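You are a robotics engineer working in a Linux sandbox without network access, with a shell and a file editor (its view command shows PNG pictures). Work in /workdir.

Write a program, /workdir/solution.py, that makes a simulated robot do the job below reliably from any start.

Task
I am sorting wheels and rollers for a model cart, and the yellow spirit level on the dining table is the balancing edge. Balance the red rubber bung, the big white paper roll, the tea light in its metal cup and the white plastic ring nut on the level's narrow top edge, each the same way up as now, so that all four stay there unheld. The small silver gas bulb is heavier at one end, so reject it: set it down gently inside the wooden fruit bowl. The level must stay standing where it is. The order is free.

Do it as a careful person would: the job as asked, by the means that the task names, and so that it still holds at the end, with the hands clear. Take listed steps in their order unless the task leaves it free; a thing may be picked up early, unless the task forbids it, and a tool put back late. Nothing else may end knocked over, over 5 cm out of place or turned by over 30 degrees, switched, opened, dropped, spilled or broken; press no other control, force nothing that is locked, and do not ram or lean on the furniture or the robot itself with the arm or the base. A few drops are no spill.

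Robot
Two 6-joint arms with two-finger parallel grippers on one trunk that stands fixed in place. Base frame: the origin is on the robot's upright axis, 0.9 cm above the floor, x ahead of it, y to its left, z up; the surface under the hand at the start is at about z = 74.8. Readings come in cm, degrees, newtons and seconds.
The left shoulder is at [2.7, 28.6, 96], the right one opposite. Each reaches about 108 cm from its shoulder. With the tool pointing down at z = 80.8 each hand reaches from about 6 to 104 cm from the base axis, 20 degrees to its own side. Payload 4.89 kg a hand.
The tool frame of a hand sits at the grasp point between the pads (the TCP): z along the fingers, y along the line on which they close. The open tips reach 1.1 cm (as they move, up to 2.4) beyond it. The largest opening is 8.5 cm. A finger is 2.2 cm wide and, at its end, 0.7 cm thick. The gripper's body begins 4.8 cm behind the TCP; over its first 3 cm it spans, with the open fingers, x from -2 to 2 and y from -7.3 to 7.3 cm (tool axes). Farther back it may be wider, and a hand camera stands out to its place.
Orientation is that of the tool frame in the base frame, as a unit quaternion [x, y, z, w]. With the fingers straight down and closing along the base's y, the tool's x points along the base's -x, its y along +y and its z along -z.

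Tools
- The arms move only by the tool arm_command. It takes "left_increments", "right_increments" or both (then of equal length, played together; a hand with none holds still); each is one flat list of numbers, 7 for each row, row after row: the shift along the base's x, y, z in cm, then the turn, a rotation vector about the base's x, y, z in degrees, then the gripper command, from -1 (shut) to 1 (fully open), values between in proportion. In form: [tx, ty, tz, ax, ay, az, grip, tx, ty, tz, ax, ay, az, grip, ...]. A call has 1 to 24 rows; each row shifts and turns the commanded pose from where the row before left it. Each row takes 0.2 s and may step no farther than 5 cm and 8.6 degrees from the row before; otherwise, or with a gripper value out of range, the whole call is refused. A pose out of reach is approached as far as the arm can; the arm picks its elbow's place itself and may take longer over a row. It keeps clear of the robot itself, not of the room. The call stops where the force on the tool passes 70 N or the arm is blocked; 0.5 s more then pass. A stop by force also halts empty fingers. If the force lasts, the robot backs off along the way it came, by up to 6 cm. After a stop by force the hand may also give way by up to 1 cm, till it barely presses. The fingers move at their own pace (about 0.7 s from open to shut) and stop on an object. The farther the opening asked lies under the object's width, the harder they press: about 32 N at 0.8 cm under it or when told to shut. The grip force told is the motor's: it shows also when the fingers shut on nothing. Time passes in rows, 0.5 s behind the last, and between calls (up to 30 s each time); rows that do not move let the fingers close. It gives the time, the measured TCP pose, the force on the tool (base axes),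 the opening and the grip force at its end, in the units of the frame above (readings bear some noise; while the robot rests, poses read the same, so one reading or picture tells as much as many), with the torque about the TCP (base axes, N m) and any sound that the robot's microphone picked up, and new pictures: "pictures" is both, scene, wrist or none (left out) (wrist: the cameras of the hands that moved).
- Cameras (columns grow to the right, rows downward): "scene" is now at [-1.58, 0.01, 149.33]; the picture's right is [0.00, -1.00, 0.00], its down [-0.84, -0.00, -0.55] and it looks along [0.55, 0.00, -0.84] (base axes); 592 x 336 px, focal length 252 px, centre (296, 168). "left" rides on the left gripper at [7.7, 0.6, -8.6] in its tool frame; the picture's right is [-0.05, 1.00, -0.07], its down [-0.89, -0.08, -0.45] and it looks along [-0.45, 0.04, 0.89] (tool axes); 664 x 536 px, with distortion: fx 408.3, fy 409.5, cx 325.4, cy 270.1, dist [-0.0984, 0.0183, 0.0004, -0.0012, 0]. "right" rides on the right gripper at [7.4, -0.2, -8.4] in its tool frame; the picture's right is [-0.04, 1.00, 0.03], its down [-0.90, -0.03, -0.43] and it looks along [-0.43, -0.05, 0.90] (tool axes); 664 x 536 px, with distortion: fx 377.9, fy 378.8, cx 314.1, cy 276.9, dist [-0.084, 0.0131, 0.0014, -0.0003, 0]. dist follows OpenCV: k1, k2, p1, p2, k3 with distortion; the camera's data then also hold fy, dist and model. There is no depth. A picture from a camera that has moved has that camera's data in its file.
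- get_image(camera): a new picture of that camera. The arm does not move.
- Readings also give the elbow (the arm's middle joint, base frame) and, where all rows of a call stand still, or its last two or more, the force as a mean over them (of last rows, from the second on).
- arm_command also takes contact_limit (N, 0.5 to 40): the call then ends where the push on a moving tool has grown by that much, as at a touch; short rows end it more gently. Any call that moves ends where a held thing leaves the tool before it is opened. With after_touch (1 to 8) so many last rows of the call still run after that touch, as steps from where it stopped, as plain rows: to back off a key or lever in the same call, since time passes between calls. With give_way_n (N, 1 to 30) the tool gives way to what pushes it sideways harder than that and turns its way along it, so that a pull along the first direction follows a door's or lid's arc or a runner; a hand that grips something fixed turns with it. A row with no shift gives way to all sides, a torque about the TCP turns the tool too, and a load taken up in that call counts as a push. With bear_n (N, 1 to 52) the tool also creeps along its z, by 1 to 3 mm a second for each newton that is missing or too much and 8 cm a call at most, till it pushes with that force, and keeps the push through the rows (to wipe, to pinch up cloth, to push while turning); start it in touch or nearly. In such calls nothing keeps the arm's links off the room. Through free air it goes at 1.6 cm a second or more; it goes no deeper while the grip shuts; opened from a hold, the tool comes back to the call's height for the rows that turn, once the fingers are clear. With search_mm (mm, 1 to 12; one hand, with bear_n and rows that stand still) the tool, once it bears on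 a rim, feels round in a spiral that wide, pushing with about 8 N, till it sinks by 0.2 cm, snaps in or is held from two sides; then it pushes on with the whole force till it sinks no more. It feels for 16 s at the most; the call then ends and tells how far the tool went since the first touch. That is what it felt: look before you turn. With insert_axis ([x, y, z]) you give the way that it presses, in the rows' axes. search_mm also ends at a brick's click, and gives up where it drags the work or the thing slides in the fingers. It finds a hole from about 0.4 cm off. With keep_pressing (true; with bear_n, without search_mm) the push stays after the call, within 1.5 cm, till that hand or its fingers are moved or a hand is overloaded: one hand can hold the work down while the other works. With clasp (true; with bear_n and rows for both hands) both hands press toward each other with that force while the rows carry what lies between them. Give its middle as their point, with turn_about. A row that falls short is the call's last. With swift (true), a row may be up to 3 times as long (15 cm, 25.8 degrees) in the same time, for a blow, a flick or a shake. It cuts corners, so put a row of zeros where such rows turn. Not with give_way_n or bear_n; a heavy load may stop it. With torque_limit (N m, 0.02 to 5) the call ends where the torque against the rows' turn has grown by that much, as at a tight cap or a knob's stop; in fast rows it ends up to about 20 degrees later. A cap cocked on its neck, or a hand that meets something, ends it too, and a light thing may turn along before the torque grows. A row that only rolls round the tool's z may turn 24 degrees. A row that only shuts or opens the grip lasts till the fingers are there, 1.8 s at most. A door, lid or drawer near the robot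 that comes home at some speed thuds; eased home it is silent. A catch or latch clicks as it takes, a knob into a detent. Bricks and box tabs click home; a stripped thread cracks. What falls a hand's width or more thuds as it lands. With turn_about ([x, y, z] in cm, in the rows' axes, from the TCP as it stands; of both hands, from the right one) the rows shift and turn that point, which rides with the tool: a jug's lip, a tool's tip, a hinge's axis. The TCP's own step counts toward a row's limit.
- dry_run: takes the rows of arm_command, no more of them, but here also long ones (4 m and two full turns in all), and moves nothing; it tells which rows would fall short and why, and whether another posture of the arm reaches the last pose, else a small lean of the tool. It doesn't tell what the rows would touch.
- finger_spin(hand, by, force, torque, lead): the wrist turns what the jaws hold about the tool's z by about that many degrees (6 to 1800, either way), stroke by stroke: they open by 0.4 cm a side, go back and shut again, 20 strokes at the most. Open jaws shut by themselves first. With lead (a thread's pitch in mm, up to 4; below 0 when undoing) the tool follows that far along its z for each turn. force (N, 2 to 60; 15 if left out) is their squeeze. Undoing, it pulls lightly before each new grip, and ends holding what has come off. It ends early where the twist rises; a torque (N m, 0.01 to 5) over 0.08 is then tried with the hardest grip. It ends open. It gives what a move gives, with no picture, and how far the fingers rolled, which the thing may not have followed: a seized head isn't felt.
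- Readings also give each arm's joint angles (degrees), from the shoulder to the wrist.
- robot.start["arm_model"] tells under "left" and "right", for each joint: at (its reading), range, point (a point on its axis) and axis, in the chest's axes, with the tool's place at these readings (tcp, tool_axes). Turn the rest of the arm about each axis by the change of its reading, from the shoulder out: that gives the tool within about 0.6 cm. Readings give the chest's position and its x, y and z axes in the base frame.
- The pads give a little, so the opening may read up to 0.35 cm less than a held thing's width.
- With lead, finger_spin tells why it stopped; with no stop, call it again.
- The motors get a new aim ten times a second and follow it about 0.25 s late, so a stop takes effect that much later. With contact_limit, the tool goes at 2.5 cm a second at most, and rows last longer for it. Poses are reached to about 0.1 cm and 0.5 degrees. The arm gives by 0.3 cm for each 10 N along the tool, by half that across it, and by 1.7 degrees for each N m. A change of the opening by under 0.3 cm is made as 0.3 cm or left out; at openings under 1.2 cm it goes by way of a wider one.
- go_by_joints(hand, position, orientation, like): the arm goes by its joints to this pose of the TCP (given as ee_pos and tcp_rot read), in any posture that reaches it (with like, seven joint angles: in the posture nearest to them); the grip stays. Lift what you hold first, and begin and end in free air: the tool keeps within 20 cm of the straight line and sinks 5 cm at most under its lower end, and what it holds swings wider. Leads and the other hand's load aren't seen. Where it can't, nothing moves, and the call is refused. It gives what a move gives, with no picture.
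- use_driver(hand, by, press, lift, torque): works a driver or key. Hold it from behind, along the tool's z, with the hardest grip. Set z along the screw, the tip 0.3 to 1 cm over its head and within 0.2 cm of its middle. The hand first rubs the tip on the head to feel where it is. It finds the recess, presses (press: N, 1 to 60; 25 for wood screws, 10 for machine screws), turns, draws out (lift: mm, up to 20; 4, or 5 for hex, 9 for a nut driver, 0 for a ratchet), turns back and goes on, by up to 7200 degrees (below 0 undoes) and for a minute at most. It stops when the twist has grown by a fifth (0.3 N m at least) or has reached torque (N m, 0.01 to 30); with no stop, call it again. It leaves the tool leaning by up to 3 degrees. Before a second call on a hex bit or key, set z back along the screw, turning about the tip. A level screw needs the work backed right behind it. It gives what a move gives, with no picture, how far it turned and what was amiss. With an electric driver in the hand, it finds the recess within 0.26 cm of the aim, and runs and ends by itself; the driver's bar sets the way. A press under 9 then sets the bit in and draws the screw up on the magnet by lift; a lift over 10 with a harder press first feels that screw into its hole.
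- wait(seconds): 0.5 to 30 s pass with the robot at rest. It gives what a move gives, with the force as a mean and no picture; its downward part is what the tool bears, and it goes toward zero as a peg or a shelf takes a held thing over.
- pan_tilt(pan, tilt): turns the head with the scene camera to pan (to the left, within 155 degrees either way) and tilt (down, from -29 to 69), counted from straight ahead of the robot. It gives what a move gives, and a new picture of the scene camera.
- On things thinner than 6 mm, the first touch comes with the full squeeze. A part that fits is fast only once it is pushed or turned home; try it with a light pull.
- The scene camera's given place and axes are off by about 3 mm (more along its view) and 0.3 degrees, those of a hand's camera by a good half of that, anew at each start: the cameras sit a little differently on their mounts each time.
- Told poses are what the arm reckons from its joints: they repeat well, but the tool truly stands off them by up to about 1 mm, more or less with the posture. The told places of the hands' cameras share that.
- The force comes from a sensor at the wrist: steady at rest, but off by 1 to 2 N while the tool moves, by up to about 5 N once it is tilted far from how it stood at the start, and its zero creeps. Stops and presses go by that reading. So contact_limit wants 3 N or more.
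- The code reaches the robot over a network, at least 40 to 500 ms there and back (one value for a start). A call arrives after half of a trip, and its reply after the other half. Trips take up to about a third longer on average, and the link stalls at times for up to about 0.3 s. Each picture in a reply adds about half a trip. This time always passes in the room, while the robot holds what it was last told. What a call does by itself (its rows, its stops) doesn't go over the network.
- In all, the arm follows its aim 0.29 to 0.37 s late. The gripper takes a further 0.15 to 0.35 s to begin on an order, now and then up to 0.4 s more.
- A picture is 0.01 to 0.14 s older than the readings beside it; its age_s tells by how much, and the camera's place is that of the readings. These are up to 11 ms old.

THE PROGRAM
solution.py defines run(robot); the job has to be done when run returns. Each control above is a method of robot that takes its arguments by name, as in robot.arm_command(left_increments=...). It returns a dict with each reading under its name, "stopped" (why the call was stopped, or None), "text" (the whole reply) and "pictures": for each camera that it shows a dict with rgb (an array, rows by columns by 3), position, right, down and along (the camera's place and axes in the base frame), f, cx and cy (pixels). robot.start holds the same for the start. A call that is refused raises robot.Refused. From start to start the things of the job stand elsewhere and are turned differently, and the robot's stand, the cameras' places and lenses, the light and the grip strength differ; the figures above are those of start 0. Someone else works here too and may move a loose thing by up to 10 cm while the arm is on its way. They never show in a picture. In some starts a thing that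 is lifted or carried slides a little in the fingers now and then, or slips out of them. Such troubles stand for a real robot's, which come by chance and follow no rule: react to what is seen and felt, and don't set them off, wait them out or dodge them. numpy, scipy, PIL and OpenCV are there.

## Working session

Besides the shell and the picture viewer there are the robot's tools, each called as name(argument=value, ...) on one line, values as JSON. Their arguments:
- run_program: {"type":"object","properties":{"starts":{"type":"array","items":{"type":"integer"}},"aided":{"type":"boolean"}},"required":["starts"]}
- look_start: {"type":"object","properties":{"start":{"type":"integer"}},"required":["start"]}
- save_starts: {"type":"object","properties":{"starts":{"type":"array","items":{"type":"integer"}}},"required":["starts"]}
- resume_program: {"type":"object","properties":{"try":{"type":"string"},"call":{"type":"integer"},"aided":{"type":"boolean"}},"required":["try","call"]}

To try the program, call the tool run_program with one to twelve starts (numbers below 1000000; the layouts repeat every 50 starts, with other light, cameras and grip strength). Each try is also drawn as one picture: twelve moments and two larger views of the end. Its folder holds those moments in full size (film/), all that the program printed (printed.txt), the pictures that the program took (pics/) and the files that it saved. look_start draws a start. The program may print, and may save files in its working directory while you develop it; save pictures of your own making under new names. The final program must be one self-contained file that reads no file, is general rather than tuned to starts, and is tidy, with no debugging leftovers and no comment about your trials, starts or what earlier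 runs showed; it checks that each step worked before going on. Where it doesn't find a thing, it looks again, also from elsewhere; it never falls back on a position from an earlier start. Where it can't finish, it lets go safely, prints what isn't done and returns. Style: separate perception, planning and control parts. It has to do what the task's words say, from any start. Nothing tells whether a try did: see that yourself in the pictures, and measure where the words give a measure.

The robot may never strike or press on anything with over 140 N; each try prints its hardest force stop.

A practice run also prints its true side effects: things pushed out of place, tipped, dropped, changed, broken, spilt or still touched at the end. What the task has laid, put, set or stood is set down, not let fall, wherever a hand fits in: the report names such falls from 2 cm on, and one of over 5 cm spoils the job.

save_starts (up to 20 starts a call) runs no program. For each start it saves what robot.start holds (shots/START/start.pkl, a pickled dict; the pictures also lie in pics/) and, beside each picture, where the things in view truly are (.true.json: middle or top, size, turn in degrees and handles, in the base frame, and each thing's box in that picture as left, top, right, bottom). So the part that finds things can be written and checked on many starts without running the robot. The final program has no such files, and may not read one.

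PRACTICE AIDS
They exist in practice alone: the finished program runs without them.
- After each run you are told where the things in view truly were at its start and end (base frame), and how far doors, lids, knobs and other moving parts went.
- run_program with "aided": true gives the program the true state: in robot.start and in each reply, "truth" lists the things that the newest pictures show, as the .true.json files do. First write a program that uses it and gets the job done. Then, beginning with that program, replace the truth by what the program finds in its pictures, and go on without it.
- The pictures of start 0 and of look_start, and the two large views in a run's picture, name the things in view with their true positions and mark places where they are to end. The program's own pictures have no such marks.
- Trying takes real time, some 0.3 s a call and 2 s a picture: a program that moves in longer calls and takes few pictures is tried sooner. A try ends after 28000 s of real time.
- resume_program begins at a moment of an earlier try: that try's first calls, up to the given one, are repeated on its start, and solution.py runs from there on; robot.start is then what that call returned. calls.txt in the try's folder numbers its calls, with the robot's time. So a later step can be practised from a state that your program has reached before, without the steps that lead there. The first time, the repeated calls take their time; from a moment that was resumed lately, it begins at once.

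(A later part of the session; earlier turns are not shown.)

```bash
cd /workdir/dev && ls -la && cat build.sh && wc -l p[0-9]_*.py debug.py && cat p0_head.py p1_models.py
```

```text
total 276
drwxr-xr-x 4 agent agent  4096 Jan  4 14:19 .
drwxr-xr-x 7 agent agent  4096 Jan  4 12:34 ..
-rw-r--r-- 1 agent agent  1358 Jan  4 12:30 base_explore.py
-rw-r--r-- 1 agent agent   164 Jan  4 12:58 build.sh
drwxr-xr-x 2 agent agent  4096 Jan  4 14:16 cache
-rw-r--r-- 1 agent agent   433 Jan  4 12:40 chair.py
-rw-r--r-- 1 agent agent  2270 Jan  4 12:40 common.py
-rw-r--r-- 1 agent agent  3973 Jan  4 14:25 debug.py
-rw-r--r-- 1 agent agent  1537 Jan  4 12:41 fg.py
-rw-r--r-- 1 agent agent  1163 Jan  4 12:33 geo.py
-rw-r--r-- 1 agent agent   439 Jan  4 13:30 grips.py
-rw-r--r-- 1 agent agent  1742 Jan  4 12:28 lay.py
-rw-r--r-- 1 agent agent   269 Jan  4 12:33 mont.py
drwxr-xr-x 2 agent agent  4096 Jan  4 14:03 old
-rw-r--r-- 1 agent agent  3353 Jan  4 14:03 p0_head.py
-rw-r--r-- 1 agent agent 10535 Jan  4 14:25 p1_models.py
-rw-r--r-- 1 agent agent  8428 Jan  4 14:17 p2_core.py
-rw-r--r-- 1 agent agent 11192 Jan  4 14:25 p3_find.py
-rw-r--r-- 1 agent agent 15862 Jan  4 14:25 p5_plan.py
-rw-r--r-- 1 agent agent 15245 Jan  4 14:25 p6_control.py
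-rw-r--r-- 1 agent agent  3155 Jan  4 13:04 rl.py
-rw-r--r-- 1 agent agent   699 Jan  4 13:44 show.py
-rw-r--r-- 1 agent agent   714 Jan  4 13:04 showlog.py
-rw-r--r-- 1 agent agent 64615 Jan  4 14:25 sol.py
-rw-r--r-- 1 agent agent  1577 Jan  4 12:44 t_bowl.py
-rw-r--r-- 1 agent agent  3249 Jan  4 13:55 t_bulb.py
-rw-r--r-- 1 agent agent  2861 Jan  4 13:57 t_bulb2.py
-rw-r--r-- 1 agent agent   441 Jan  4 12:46 t_bulbpics.py
-rw-r--r-- 1 agent agent  2573 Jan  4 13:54 t_close.py
-rw-r--r-- 1 agent agent  1503 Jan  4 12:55 t_diag.py
-rw-r--r-- 1 agent agent   914 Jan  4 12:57 t_diag2.py
-rw-r--r-- 1 agent agent   883 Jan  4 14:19 t_fs.py
-rw-r--r-- 1 agent agent  1060 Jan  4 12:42 t_height.py
-rw-r--r-- 1 agent agent  2115 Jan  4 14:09 t_id.py
-rw-r--r-- 1 agent agent   879 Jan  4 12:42 t_pad.py
-rw-r--r-- 1 agent agent  1577 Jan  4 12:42 t_pad2.py
-rw-r--r-- 1 agent agent  2559 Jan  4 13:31 t_plan.py
-rw-r--r-- 1 agent agent   805 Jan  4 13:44 t_slide.py
-rw-r--r-- 1 agent agent  2078 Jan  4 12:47 t_survey.py
-rw-r--r-- 1 agent agent  1887 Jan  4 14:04 t_sv.py
-rw-r--r-- 1 agent agent  3694 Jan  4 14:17 t_tr.py
-rw-r--r-- 1 agent agent   563 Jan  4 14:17 z.py
cd /workdir/dev; cat p[0-9]_*.py > sol.py
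if [ "$1" = debug ]; then cat sol.py debug.py > ../solution.py; fi
if [ "$1" = final ]; then cp sol.py ../solution.py; fi
  101 p0_head.py
  255 p1_models.py
  186 p2_core.py
  229 p3_find.py
  328 p5_plan.py
  334 p6_control.py
   68 debug.py
 1501 total
"""Balance four round things on a spirit level and lay a gas bulb into a fruit bowl.

Models      shapes of the things, in their own frames
Perception  fits the shapes' outlines to the edges in the pictures
Planning    arm kinematics, clearances, grasps, places and paths
Control     motions, and the job's steps with their checks

Lengths are in cm and angles in degrees; poses are in the base frame.
"""
from copy import copy
from dataclasses import dataclass, replace
from functools import cached_property
from itertools import compress, product

import cv2
import numpy as np
from scipy import ndimage
from scipy.sparse.csgraph import dijkstra
from scipy.spatial import cKDTree
from scipy.spatial.transform import Rotation

X, Y, Z = np.eye(3)


# ======================================================================================
# Geometry
# ======================================================================================

def unit(vectors):
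    return vectors / (np.linalg.norm(vectors, axis=-1, keepdims=True) + 1e-9)


def turn(axis, degrees):
    return Rotation.from_rotvec(np.asarray(axis) * degrees, degrees=True).as_matrix()


def heading(vector):
    return float(np.degrees(np.arctan2(vector[1], vector[0])))


def flat_distance(a, b):
    return np.linalg.norm((np.asarray(a) - b)[..., :2], axis=-1)


def steps(span, step):
    """Evenly spaced values from -span to span, zero among them."""
    count = int(round(span / step))
    return np.arange(-count, count + 1) * step


def polyline(corners, spacing):
    """Evenly spread points on a chain of straight pieces, and the directions there."""
    points, directions = [], []
    corners = np.asarray(corners, float)
    for a, b in zip(corners, corners[1:]):
        count = max(1, int(round(np.linalg.norm(b - a) / spacing)))
        points.append(a + np.outer((np.arange(count) + 0.5) / count, b - a))
        directions.append(np.tile(unit(b - a), (count, 1)))
    return np.vstack(points), np.vstack(directions)


def circle(radius, height, spacing):
    """Points on a circle about the z axis, and the directions there."""
    angles = np.linspace(0, 2 * np.pi, int(2 * np.pi * radius / spacing) + 1, endpoint=False)
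    outward = np.outer(np.cos(angles), X) + np.outer(np.sin(angles), Y)
    return radius * outward + height * Z, np.cross(Z, outward)


def joined(curves):
    return tuple(np.vstack(part) for part in zip(*curves))


@dataclass(frozen=True, eq=False)
class Pose:
    position: np.ndarray
    rotation: np.ndarray

    def to_world(self, points):
        return points @ self.rotation.T + self.position

    def to_local(self, points):
        return (points - self.position) @ self.rotation

    def shifted(self, shift):
        return Pose(self.position + shift, self.rotation)

    def turned(self, rotation):
        return Pose(self.position, rotation @ self.rotation)

    def inverse(self):
        return Pose(-self.position @ self.rotation, self.rotation.T)

    def __matmul__(self, other):
        return Pose(self.to_world(other.position), self.rotation @ other.rotation)

    def way_to(self, other):
        """The shift and the rotation vector that lead to the other pose."""
        rotation = Rotation.from_matrix(other.rotation @ self.rotation.T)
        return other.position - self.position, rotation.as_rotvec(degrees=True)


# ======================================================================================
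# Models
# ======================================================================================

@dataclass(frozen=True, eq=False)
class Turned:
    """A body that is round about its z axis."""
    name: str
    profile: tuple              # (z, radius) from one end to the other
    colour: str
    core: float = 0.0           # radius of the hole or core that shows on the end faces
    balance: float = 0.0        # z of the centre of mass
    fragile: bool = False
    stances: tuple = (1,)       # those that it rests in by itself and that look different
    spacing = 0.25
    least_seen = 0.75           # share of the outline that has to be in a picture

    @property
    def radius(self):
        return max(radius for _, radius in self.profile)

    @property
    def length(self):
        return self.profile[-1][0] - self.profile[0][0]

    def outline(self, eye):
        """The edges that show from the eye, as points and directions."""
        toward = unit(eye * (1, 1, 0) + 1e-6 * X)
        aside, distance = np.cross(Z, toward), eye @ toward + 1e-6
        curves, horizons = [], []
        for (z0, r0), (z1, r1) in zip(self.profile, self.profile[1:]):
            cosine = (r0 + (r1 - r0) / (z1 - z0) * (eye[2] - z0)) / distance
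            horizons.append(cosine)
            limbs = [-np.arccos(cosine), np.arccos(cosine)] if abs(cosine) < 1 else []
            gleams = [-0.65, -0.2, 0.2, 0.65] if limbs and self.colour == "silver" else []
            for angle in limbs + gleams:
                out = np.cos(angle) * toward + np.sin(angle) * aside
                spacing = self.spacing * (2 if angle in gleams else 1)
                curves.append(polyline([r0 * out + z0 * Z, r1 * out + z1 * Z], spacing))
        for end, facing in ((0, -1), (-1, 1)):
            z, radius = self.profile[end]
            points, directions = circle(radius, z, self.spacing)
            face_shows = facing * (eye[2] - z) > 0.2 * distance
            shown = face_shows | (points @ toward > radius * horizons[end])
            curves.append((points[shown], directions[shown]))
            if face_shows and self.core:
                curves.append(circle(self.core, z, self.spacing))
        return joined(curves)

    def patch(self, eye):
        """Points at which the body shows its own colour to the eye."""
        if abs(unit(eye)[2]) > 0.4 and self.length < 2 * self.radius:
            z, radius = self.profile[-1 if eye[2] > 0 else 0]
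            return circle(0.8 * radius, z, 0.3)[0]
        ends = [0.7 * z * Z + radius * unit(eye * (1, 1, 0))
                for z, radius in (self.profile[0], self.profile[-1])]
        return polyline(ends, 0.15)[0]

    @cached_property
    def surface(self):
        (z0, _), (z1, _) = self.profile[0], self.profile[-1]
        section = polyline([(z0, 0), *self.profile, (z1, 0)], 0.4)[0]
        return np.vstack([circle(r, z, 0.4)[0] for z, r in [*section, *self.profile]])


class Level:
    """The spirit level: x along it, the origin in the middle of its foot."""
    name = "spirit level"
    half_length, half_width, height = 22.5, 1.1, 5.2
    cap, notch = 21.7, 2.4      # where the end caps begin, and where the vial's notch ends
    least_seen = 0.1

    def outline(self, eye):
        w, h = self.half_width, self.height
        lines = [[(end * x, -w, h), (end * x, w, h)]
                 for end in (-1, 1) for x in (self.notch, self.cap)]
        for side, end in product((-1, 1), repeat=2):
            z = 0 if side * eye[1] > w else h
            lines.append([(end * self.notch, side * w, z), (end * self.cap, side * w, z)])
        return joined([polyline(line, 0.3) for line in lines])

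    @cached_property
    def surface(self):
        w, h = self.half_width, self.height
        section = polyline([(0, -w, 0), (0, -w, h), (0, w, h), (0, w, 0)], 0.4)[0]
        return np.vstack([section + x * X for x in steps(self.half_length, 0.45)])


class Bowl:
    """The fruit bowl, the origin in the middle of its foot."""
    name = "fruit bowl"
    floor, radius, least_seen = 1.2, 13.6, 0.3
    rims = ((10.35, 12.06), (10.05, 11.48))
    wall = ((0, 10.8), (2.5, 13.0), (5.2, 13.6), (7.8, 13.2), *rims,
            (5.2, 12.2), (2.8, 11.0), (1.2, 8.8))

    def outline(self, eye):
        return joined([circle(radius, z, 0.6) for z, radius in self.rims])

    @cached_property
    def surface(self):
        section = polyline(self.wall, 0.6)[0]
        return np.vstack([circle(r, z, 0.6)[0] for z, r in [*section, *self.wall]])


class Hook:
    """The bowl's wire banana hook, in the bowl's frame; it bows out along x."""
    name = "banana hook"
    thickness, least_seen = 0.4, 0.6
    curve = ((2.3, 1.2), (2.6, 2.5), (4.0, 4.0), (8.4, 8.8), (11.6, 19.5), (10.4, 29.0),
             (5.0, 35.3), (-1.5, 36.4), (-5.3, 34.0), (-5.9, 32.5), (-5.0, 30.8), (-2.5, 30.6),
             (1.0, 32.1))

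    @cached_property
    def wire(self):
        return polyline([(x, 0, z) for x, z in self.curve], 0.5)

    def outline(self, eye):
        points, directions = self.wire
        aside = unit(np.cross(directions, eye - points)) * self.thickness / 2
        return joined([(points + aside, directions), (points - aside, directions)])

    @property
    def surface(self):
        return self.wire[0]


@dataclass(frozen=True)
class Fingers:
    """The gripper's fingers at some opening, in the tool's frame."""
    opening: float
    least_seen = 0.6

    @property
    def tip(self):
        """How far the tips reach beyond the TCP; they swing on links as they shut."""
        return float(np.sqrt(5.7 ** 2 - (self.opening / 2 - 0.6) ** 2) - 3.27)

    def outline(self, eye):
        lines = []
        tip, heel = self.tip, self.tip - 3.75
        for side in (-1, 1):
            inner, outer = side * self.opening / 2, side * (self.opening / 2 + 0.68)
            lines += [[(1.1, inner, tip - 0.45), (1.1, inner, heel), (1.1, outer, heel),
                       (1.1, outer, tip - 0.45)],
                      [(-1.05, inner, tip - 0.45), (-1.05, inner, heel), (1.1, inner, heel)],
                      [(-0.7, inner, tip - 0.04), (0.7, inner, tip - 0.04)],
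                      [(1.0, inner, tip - 0.2), (1.0, outer, tip - 0.2)]]
        return joined([polyline(line, 0.1) for line in lines])

    def blocks(self):
        """Corners of convex blocks that together enclose what the hand's camera sees of it."""
        half, tip = self.opening / 2, self.tip
        pad = list(product((-1.2, 1.2), (half - 0.05, half + 0.9), (tip + 0.1, tip - 4)))
        back = list(product((-1.0, 1.0), (half, half + 1.9), (tip - 0.7, tip - 4)))
        links = [*product((-2.0, 2.0), (half + 0.1, half + 3.5), (tip - 3.6,)),
                 *product((-2.0, 2.0), (0.5, 7.5), (-8.0,))]
        palm = list(product((-2.0, 2.0), (-4.0, 4.0), (-4.8, -8.0)))
        return [np.array(block) * (1, side, 1)
                for block in (pad, back, links, palm) for side in (-1, 1)]

    def spheres(self):
        """Rows of centre and radius of spheres that together enclose the whole hand."""
        half, tip = self.opening / 2, self.tip
        finger = np.array([*product((-0.6, 0.6), (half + 0.35,), (tip - 0.5,), (0.55,)),
                           *product((0,), (half + 0.8,), (tip - 1.6, tip - 2.6, tip - 3.6), (1.2,)),
                           (0, half + 1.2, tip - 5.8, 2.2), (0, 4.9 + half / 5, half / 2 - 7, 1.7),
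                           (0, 1.7, -6.5, 2.3), (0, 3.3, -9.0, 2.3)])
        body = [(0, 0, z, 4.0) for z in np.arange(-12.5, -29, -2.7)]
        camera_and_plug = [(8.1, 0, -10, 2.6), (5, 0, -11, 2.0), (-4.5, 0, -10.5, 2.4)]
        return np.vstack([finger, finger * (1, -1, 1, 1), body, camera_and_plug])


BUNG = Turned("rubber bung", ((-1.4, 1.78), (1.4, 1.48)), "red", stances=(1, -1))
ROLL = Turned("paper roll", ((-2.25, 3.0), (2.25, 3.0)), "white", core=1.23)
TEA_LIGHT = Turned("tea light", ((-0.75, 1.86), (0.75, 1.82)), "white", fragile=True)
NUT = Turned("ring nut", ((-0.6, 1.88), (0.6, 1.88)), "white", core=1.17)
BULB = Turned("gas bulb", ((-2.8, 0.88), (1.3, 0.88), (2.35, 0.4), (3.2, 0.4)), "silver",
              balance=-0.6, stances=(0,))
WHEELS = (NUT, TEA_LIGHT, BUNG, ROLL)
SMALL_THINGS = (BULB, *WHEELS)
LEVEL, BOWL, HOOK = Level(), Bowl(), Hook()


@dataclass(frozen=True, eq=False)
class Thing:
    """A shape at a pose, and how well the pictures bear that out."""
    shape: object
    pose: Pose
    scale: float = 1.0
    score: float = 0.0

    @property
    def position(self):
        return self.pose.position

    @property
    def axis(self):
        return self.pose.rotation[:, 2]

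    @property
    def stance(self):
        """1 upright, 0 on its side, -1 upside down."""
        return round(self.axis[2])

    @property
    def lying(self):
        return self.stance == 0

    @property
    def height(self):
        return 2 * self.shape.radius if self.lying else self.shape.length

    @property
    def foot(self):
        return self.position - self.height / 2 * Z

    def outline(self, eye):
        points, directions = self.shape.outline(self.pose.to_local(eye) / self.scale)
        return self.pose.to_world(points * self.scale), directions @ self.pose.rotation.T

    def surface(self):
        return self.pose.to_world(self.shape.surface * self.scale)

    def relative_to(self, frame):
        return replace(self, pose=frame.inverse() @ self.pose)

    def carried_by(self, frame):
        return replace(self, pose=frame @ self.pose)


@dataclass(frozen=True, eq=False)
class Table:
    height: float
    weave: float                # heading of the cloth's stripes and of the table's sides
    corners: np.ndarray         # the lowest and the highest one, in the weave's axes

    def inset(self, points):
        """How far inside the table's border some points lie."""
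        local, (low, high) = points @ turn(Z, self.weave), self.corners
        return np.minimum(local - low, high - local)[..., :2].min(axis=-1)


@dataclass(frozen=True, eq=False)
class Scene:
    table: Table
    things: dict                # by their shapes

    def base_under(self, thing):
        """The level or the bowl that a small thing rests on; None stands for the table."""
        if flat_distance(thing.position, self.things[BOWL].position) < BOWL.rims[1][1]:
            return BOWL
        return LEVEL if thing.foot[2] > self.table.height + LEVEL.height / 2 else None
```

```bash
cd /workdir/dev && cat p5_plan.py
```

```text
# ======================================================================================
# Planning
# ======================================================================================

FULL_OPENING = 8.5
TAKING_ROOM = 1.2               # between each finger and a thing before the grip
LEAVING_ROOM = 0.7              # and after it
LOOK_HEIGHT = 11.0              # of the hand over its grasp at the first close look
WANTED_CLEARANCE = 3.0
LEAST_CLEARANCE = 0.3
TOP_HEIGHT = 120.0              # from here on, the fingers pass over everything on the table


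class Trouble(Exception):
    """A step can't be planned or didn't go as planned."""


def tool_rotation(yaw, lean=0.0):
    """The tool pointing down, leant about the line on which it closes, then turned."""
    return turn(Z, yaw) @ turn(Y, 180 + lean)


@dataclass(frozen=True, eq=False)
class Postures:
    joints: np.ndarray          # from the top of the hand back to the shoulder
    yaw: np.ndarray             # the hand's heading, counted so that it never passes its stop
    slack: np.ndarray           # distance from the nearest limit of reach


@dataclass(frozen=True)
class Arm:
    name: str
    side: int                   # 1 on the left, -1 on the right
    upper_arm, forearm, offset, wrist, hand = 42.5, 39.2, 13.4, 10.0, 24.2

    @property
    def rest(self):
        return Pose(np.array([36, 45 * self.side, TOP_HEIGHT + 2]), tool_rotation(0))

    @property
    def other(self):
        return RIGHT if self is LEFT else LEFT

    def postures(self, poses):
        base = np.array([6, 42 * self.side, 96])
        tool_x, _, tool_z = np.array([pose.rotation for pose in poses]).transpose(2, 0, 1)
        top = np.array([pose.position for pose in poses]) - self.hand * tool_z
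        x, y, _ = (top - base).T
        swing = np.arctan2(y, x) + self.side * np.arcsin(np.minimum(self.offset / np.hypot(x, y), 1))
        left = np.outer(np.cos(swing), Y) - np.outer(np.sin(swing), X)
        inward = -self.side * self.offset * left
        link = unit(np.cross(tool_z, left))
        wrist = top - self.wrist * link - inward
        span = np.linalg.norm(wrist - base, axis=1, keepdims=True)
        along = (self.upper_arm ** 2 - self.forearm ** 2 + span ** 2) / (2 * span)
        up = np.sqrt(np.maximum(self.upper_arm ** 2 - along ** 2, 0))
        elbow = base + (along * (wrist - base) + up * np.cross(wrist - base, left)) / span
        roll = np.arctan2((np.cross(link, tool_x) * tool_z).sum(axis=1), -(link * tool_x).sum(axis=1))
        slack = np.min([81.0 - span[:, 0], span[:, 0] - 20.0, 10 * (3.0 - abs(roll)),
                        20 * (1.1 + self.side * swing)], axis=0)
        joints = np.stack([top, wrist + inward, wrist, elbow, elbow + inward, base + inward], axis=1)
        return Postures(joints, np.degrees(swing + roll), slack)

    def spheres(self, poses, hand):
        """Centres, for each pose, and radii of spheres that enclose the hand and the arm."""
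        joints = self.postures(poses).joints
        knots = np.cumsum([0, 3, 4, 10, 2, 6])
        shares = np.array([np.interp(range(knots[-1] + 1), knots, row) for row in np.eye(6)]).T
        centres = np.array([pose.to_world(hand[:, :3]) for pose in poses])
        radii = shares @ (5.2, 5.5, 5.0, 6.0, 6.5, 6.5)
        return np.hstack([centres, shares @ joints]), np.hstack([hand[:, 3], radii])

    def between(self, start, goal, stride):
        """Poses on the straight way to a goal; the hand turns the way that its stop allows."""
        twist = np.diff(self.postures([start, goal]).yaw)[0]
        shift, lean = start.way_to(goal.turned(turn(Z, -twist)))
        count = int(max(np.linalg.norm(shift) / stride, (abs(twist) + np.linalg.norm(lean)) / 8)) + 1
        shares = np.arange(1, count + 1)[:, None] / count
        rotations = turn(Z, shares * twist) @ turn(lean, shares) @ start.rotation
        return [Pose(*pose) for pose in zip(start.position + shares * shift, rotations)]


LEFT, RIGHT = ARMS = Arm("left", 1), Arm("right", -1)


def chair_side(table):
    """Points that fence off the table's side left of the robot, where chairs stand."""
    points = np.array(list(product(range(0, 50, 2), range(57, 80, 2), [table.height])))
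    points = points[[table.inset(point) < 0 for point in points]]
    return np.vstack([points + rise * Z for rise in range(0, 31, 3)])


class Space:
    """The room that an arm has while the other one rests, with its opening and its load."""

    def __init__(self, scene, arm, opening, load=None, ignore=()):
        self.arm, self.floor, self.loaded = arm, scene.table.height, load is not None
        self.hand = Fingers(opening).spheres()
        if load:
            self.hand = np.vstack([self.hand, np.pad(spread(load.surface(), 40), ((0, 0), (0, 1)))])
        solids = [thing.surface() for shape, thing in scene.things.items()
                  if shape not in ignore and not (load and shape is load.shape)]
        self.obstacles = [(cKDTree(points), margin) for points, margin in (
            (np.vstack([chair_side(scene.table), *solids]), 0.0),
            (scene.things[HOOK].surface(), 1.0),
            (arm.other.spheres([arm.other.rest], Fingers(FULL_OPENING).spheres())[0][0], 7.0))]

    def clearance(self, poses):
        """For each pose, the distance to the nearest obstacle or limit of reach."""
        centres, radii = self.arm.spheres(poses, self.hand)
        gaps = np.where(radii > 1.5, centres[..., 2] - self.floor, np.inf)
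        for tree, margin in self.obstacles:
            bound = radii.max() + margin + WANTED_CLEARANCE
            gaps = np.minimum(gaps, tree.query(centres, distance_upper_bound=bound)[0] - margin)
        return np.minimum((gaps - radii).min(axis=1), self.arm.postures(poses).slack)

    def descent_risk(self, poses, height, slant=0):
        """The risk of coming down to each pose from some height."""
        risks = np.zeros(len(poses))
        for rise in np.linspace(0, height, int(height / 4) + 2):
            left = np.flatnonzero(risks < np.inf)
            if len(left):
                clearance = self.clearance([raised(poses[i], rise, slant) for i in left])
                risks[left] = np.maximum(risks[left], risk(clearance))
        return risks


def raised(pose, rise, slant=0):
    """A pose higher up; with slant 1 the hand backs off the way that it leans."""
    return pose.shifted(rise * (Z - slant * pose.rotation[:, 2] * (1, 1, 0)))


def spread(points, count):
    """Some of the points, as far from each other as they can be."""
    chosen, distances = [], np.linalg.norm(points - points.mean(axis=0), axis=1)
    for _ in range(count):
        chosen.append(points[distances.argmax()])
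        distances = np.minimum(distances, np.linalg.norm(points - chosen[-1], axis=1))
    return np.array(chosen)


def risk(clearance, least=LEAST_CLEARANCE):
    return np.where(clearance < least, np.inf, np.maximum(WANTED_CLEARANCE - clearance, 0) ** 2)


def waypoints(pose, lowest):
    """Poses above, around and below a pose by way of which the hand may leave it."""
    headroom = max(TOP_HEIGHT - pose.position[2], 0)
    above = [raised(pose, rise, slant) for rise, slant in product((3, 6, 10, 16, 25), (0, 1))
             if rise < headroom]
    top = Pose(pose.position + headroom * Z, tool_rotation(heading(pose.rotation[:, 1]) - 90))
    rings = [*product([pose, raised(pose, min(6, headroom)), top], (7, 20))]
    if pose.position[2] > lowest + 2:
        rings += product([raised(pose, lowest - pose.position[2])], (11, 26))
    return above + [top] + [centre.shifted(turn(Z, angle) @ X * radius)
                            for (centre, radius), angle in product(rings, range(0, 360, 45))]


def plan_path(space, start, goal, stride):
    """A short path that keeps clear, and keeps a load low so that it can't fall far.

    A leg between two waypoints is checked only once the best path would use it.
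    """
    ends = space.clearance([start, goal])
    least, allowance = min(LEAST_CLEARANCE, ends.min() - 0.3), risk(ends.min(), -np.inf) / 2
    lowest = min(start.position[2], goal.position[2]) if space.loaded else np.inf
    nodes = waypoints(start, lowest) + waypoints(goal, lowest)
    nodes = [start, goal, *compress(nodes, space.clearance(nodes) > least)]
    positions = np.array([node.position for node in nodes])
    heights = np.maximum(positions[:, 2] - lowest, 0)
    lengths = np.linalg.norm((positions - positions[:, None]) * (1, 1, 2), axis=2)
    costs = 3 + lengths * (1 + np.maximum(heights, heights[:, None]) / 8)
    legs = {}
    while len(legs) < 1500:
        total, before = dijkstra(costs, indices=0, return_predecessors=True)
        if total[1] == np.inf:
            break
        route = [(before[1], 1)]
        while route[0][0]:
            route.insert(0, (before[route[0][0]], route[0][0]))
        if all(leg in legs for leg in route):
            return [pose for leg in route for pose in legs[leg]]
        for i, j in set(route) - set(legs):
            legs[i, j] = space.arm.between(nodes[i], nodes[j], stride)
            risks = risk(space.clearance(space.arm.between(nodes[i], nodes[j], 1.5)), least)
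            costs[i, j] += 1.5 * np.maximum(risks - allowance, 0).sum()
    raise Trouble("there is no free way for the arm")


def viewing_pose(arm, eye, target):
    """A pose within reach in which the hand's camera looks from about the eye at a target."""
    camera, sight = np.array([7.7, 0, -8.6]), np.array([-0.3, 0, 0.95])
    poses = []
    for yaw in sorted(steps(150, 30), key=abs):
        tilt, _ = Rotation.align_vectors(unit(target - eye), tool_rotation(yaw) @ sight)
        rotation = tilt.as_matrix() @ tool_rotation(yaw)
        poses.append(Pose(eye - rotation @ camera, rotation))
    return poses[np.minimum(arm.postures(poses).slack, WANTED_CLEARANCE).argmax()]


def opening_around(shape, room=TAKING_ROOM):
    return min(2 * (shape.radius + room), FULL_OPENING)


def grip_depth(thing):
    """How far the fingertips reach down along a thing."""
    return min(thing.height - 0.3, 3.5)


def carry_height(thing):
    """How high a thing is held over what is under it: enough even if it slides in the fingers."""
    return max(grip_depth(thing) + 0.5, 2.0)


def grasp_pose(thing, rotation):
    """The tool's pose with the thing deep between the pads and the tips clear of its base."""
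    middle = thing.pose.to_world(thing.shape.balance * Z)
    tips = thing.foot[2] + thing.height - grip_depth(thing) + 0.9 * abs(rotation[2, 0])
    depth = (tips - middle[2]) / rotation[2, 2] - Fingers(2 * thing.shape.radius).tip
    return Pose(middle + depth * rotation[:, 2], rotation)


def grasp_families(thing, way_up):
    """Sets of grasps that hold the thing in the same way; one to be turned over needs a far lean."""
    leans = sorted(steps(30 if thing.stance == way_up else 60, 10), key=abs)
    yaw_sets = ([[heading(thing.axis)], [heading(-thing.axis)]] if thing.lying
                else [range(0, 360, 10)])
    return [[grasp_pose(thing, tool_rotation(yaw, lean)) for yaw in yaws]
            for lean, yaws in product(leans, yaw_sets)]


@dataclass(frozen=True, eq=False)
class Place:
    """A point of the level, the bowl or the table to set a thing on in some stance."""
    base: object
    point: np.ndarray
    yaw: float                  # of the hand
    stance: int
    approach: float             # height from which the thing comes straight down
    penalty: float = 0.0

    def tool_pose(self, scene, load):
        frame = scene.things[self.base].pose if self.base else Pose(np.zeros(3), np.eye(3))
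        if self.stance:
            up, height = self.stance * load.axis, load.shape.length
        else:
            up, height = np.cross(Y, load.axis) * np.copysign(1, load.axis[0]), 2 * load.shape.radius
        lean = np.degrees(np.arctan2(up[0], -up[2]))
        rotation = tool_rotation(heading(frame.rotation[:, 0]) + self.yaw, lean)
        return Pose(frame.to_world(self.point + height / 2 * Z) - rotation @ load.position, rotation)


def table_places(table, thing, stance):
    """Places to leave a thing on for a while, the nearer to where it was the better."""
    spots = [np.r_[thing.position[:2] + shift, table.height]
             for shift in product(steps(24, 6), repeat=2)]
    return [Place(None, spot, yaw, stance, carry_height(thing), flat_distance(spot, thing.position) / 6)
            for spot in spots if table.inset(spot) > 6 for yaw in range(0, 360, 45)]


def next_places(table, thing, way_up):
    """Where a thing goes next. One that is upside down is first laid on its side.

    Wheels are held across the level, so that the fingers centre them on its edge.
    """
    if thing.shape is BULB:
        approach = BOWL.rims[0][0] - BOWL.floor + carry_height(thing) + 0.5
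        return [Place(BOWL, turn(Z, angle) @ X * radius + BOWL.floor * Z, yaw, 0, approach)
                for radius, angle, yaw in product((2.2, 4.0), range(0, 360, 30), range(0, 360, 20))]
    if thing.stance == -way_up:
        return table_places(table, thing, 0)
    approach = carry_height(resting(thing.shape, thing.foot, way_up)[0])
    return [Place(LEVEL, np.array([end * along, 0, LEVEL.height]), yaw, way_up, approach, penalty)
            for along, penalty in ((6.3, 0), (12.2, 1.5), (18.1, 0))
            for end, yaw in product((-1, 1), (0, 180))]


def place_costs(scene, arm, load, places, starts):
    """What it costs to bring the load from each start to each place."""
    ignore = [LEVEL] if places[0].base is LEVEL else []
    space = Space(scene, arm, opening_around(load.shape, LEAVING_ROOM), load, ignore)
    poses = [place.tool_pose(scene, load) for place in places]
    costs = lean_cost(poses[0]) + np.array([place.penalty for place in places])
    if costs[0] < np.inf:
        costs += space.descent_risk(poses, places[0].approach, 1)
    twist = arm.postures(poses).yaw - arm.postures(starts).yaw[:, None]
    way = flat_distance([[start.position] for start in starts], [pose.position for pose in poses])
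    return costs + abs(twist) / 300 + way / 50


def lean_cost(pose):
    steepness = -pose.rotation[2, 2]
    return 8 * (1 - steepness) if steepness > 0.45 else np.inf


@dataclass(frozen=True, eq=False)
class Transfer:
    cost: float
    arm: Arm
    rotation: np.ndarray        # of the tool at the grasp
    place: Place


def plan_transfer(scene, thing, way_up, blocked):
    """The arm, grasp and place that leave the most room, unlike the grasps that were blocked."""
    plans, places = [], next_places(scene.table, thing, way_up)
    spaces = {arm: Space(scene, arm, opening_around(thing.shape), ignore=[thing.shape]) for arm in ARMS}
    for grasps, arm in product(grasp_families(thing, way_up), ARMS):
        costs = spaces[arm].descent_risk(grasps, LOOK_HEIGHT) + lean_cost(grasps[0])
        for rotation in blocked:
            costs += [5 * (grasp.rotation[:, 1] @ rotation[:, 1]) ** 4 for grasp in grasps]
        if costs.min() + 0.5 < min([np.inf] + [plan.cost for plan in plans]):
            costs = costs[:, None] + place_costs(scene, arm, thing.relative_to(grasps[0]), places, grasps)
            i, j = np.unravel_index(costs.argmin(), costs.shape)
            plans.append(Transfer(costs[i, j], arm, grasps[i].rotation, places[j]))
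    return min((plan for plan in plans if plan.cost < np.inf), key=lambda plan: plan.cost, default=None)


def plan_parking(scene, arm, tool, load):
    """A place on the table for a held thing, near where it was taken from."""
    thing = scene.things[load.shape]
    places = table_places(scene.table, thing, load.carried_by(tool).stance)
    costs = place_costs(scene, arm, load, places, [tool])[0]
    if costs.min() == np.inf:
        raise Trouble("there is no room to put it back")
    return places[costs.argmin()]
```

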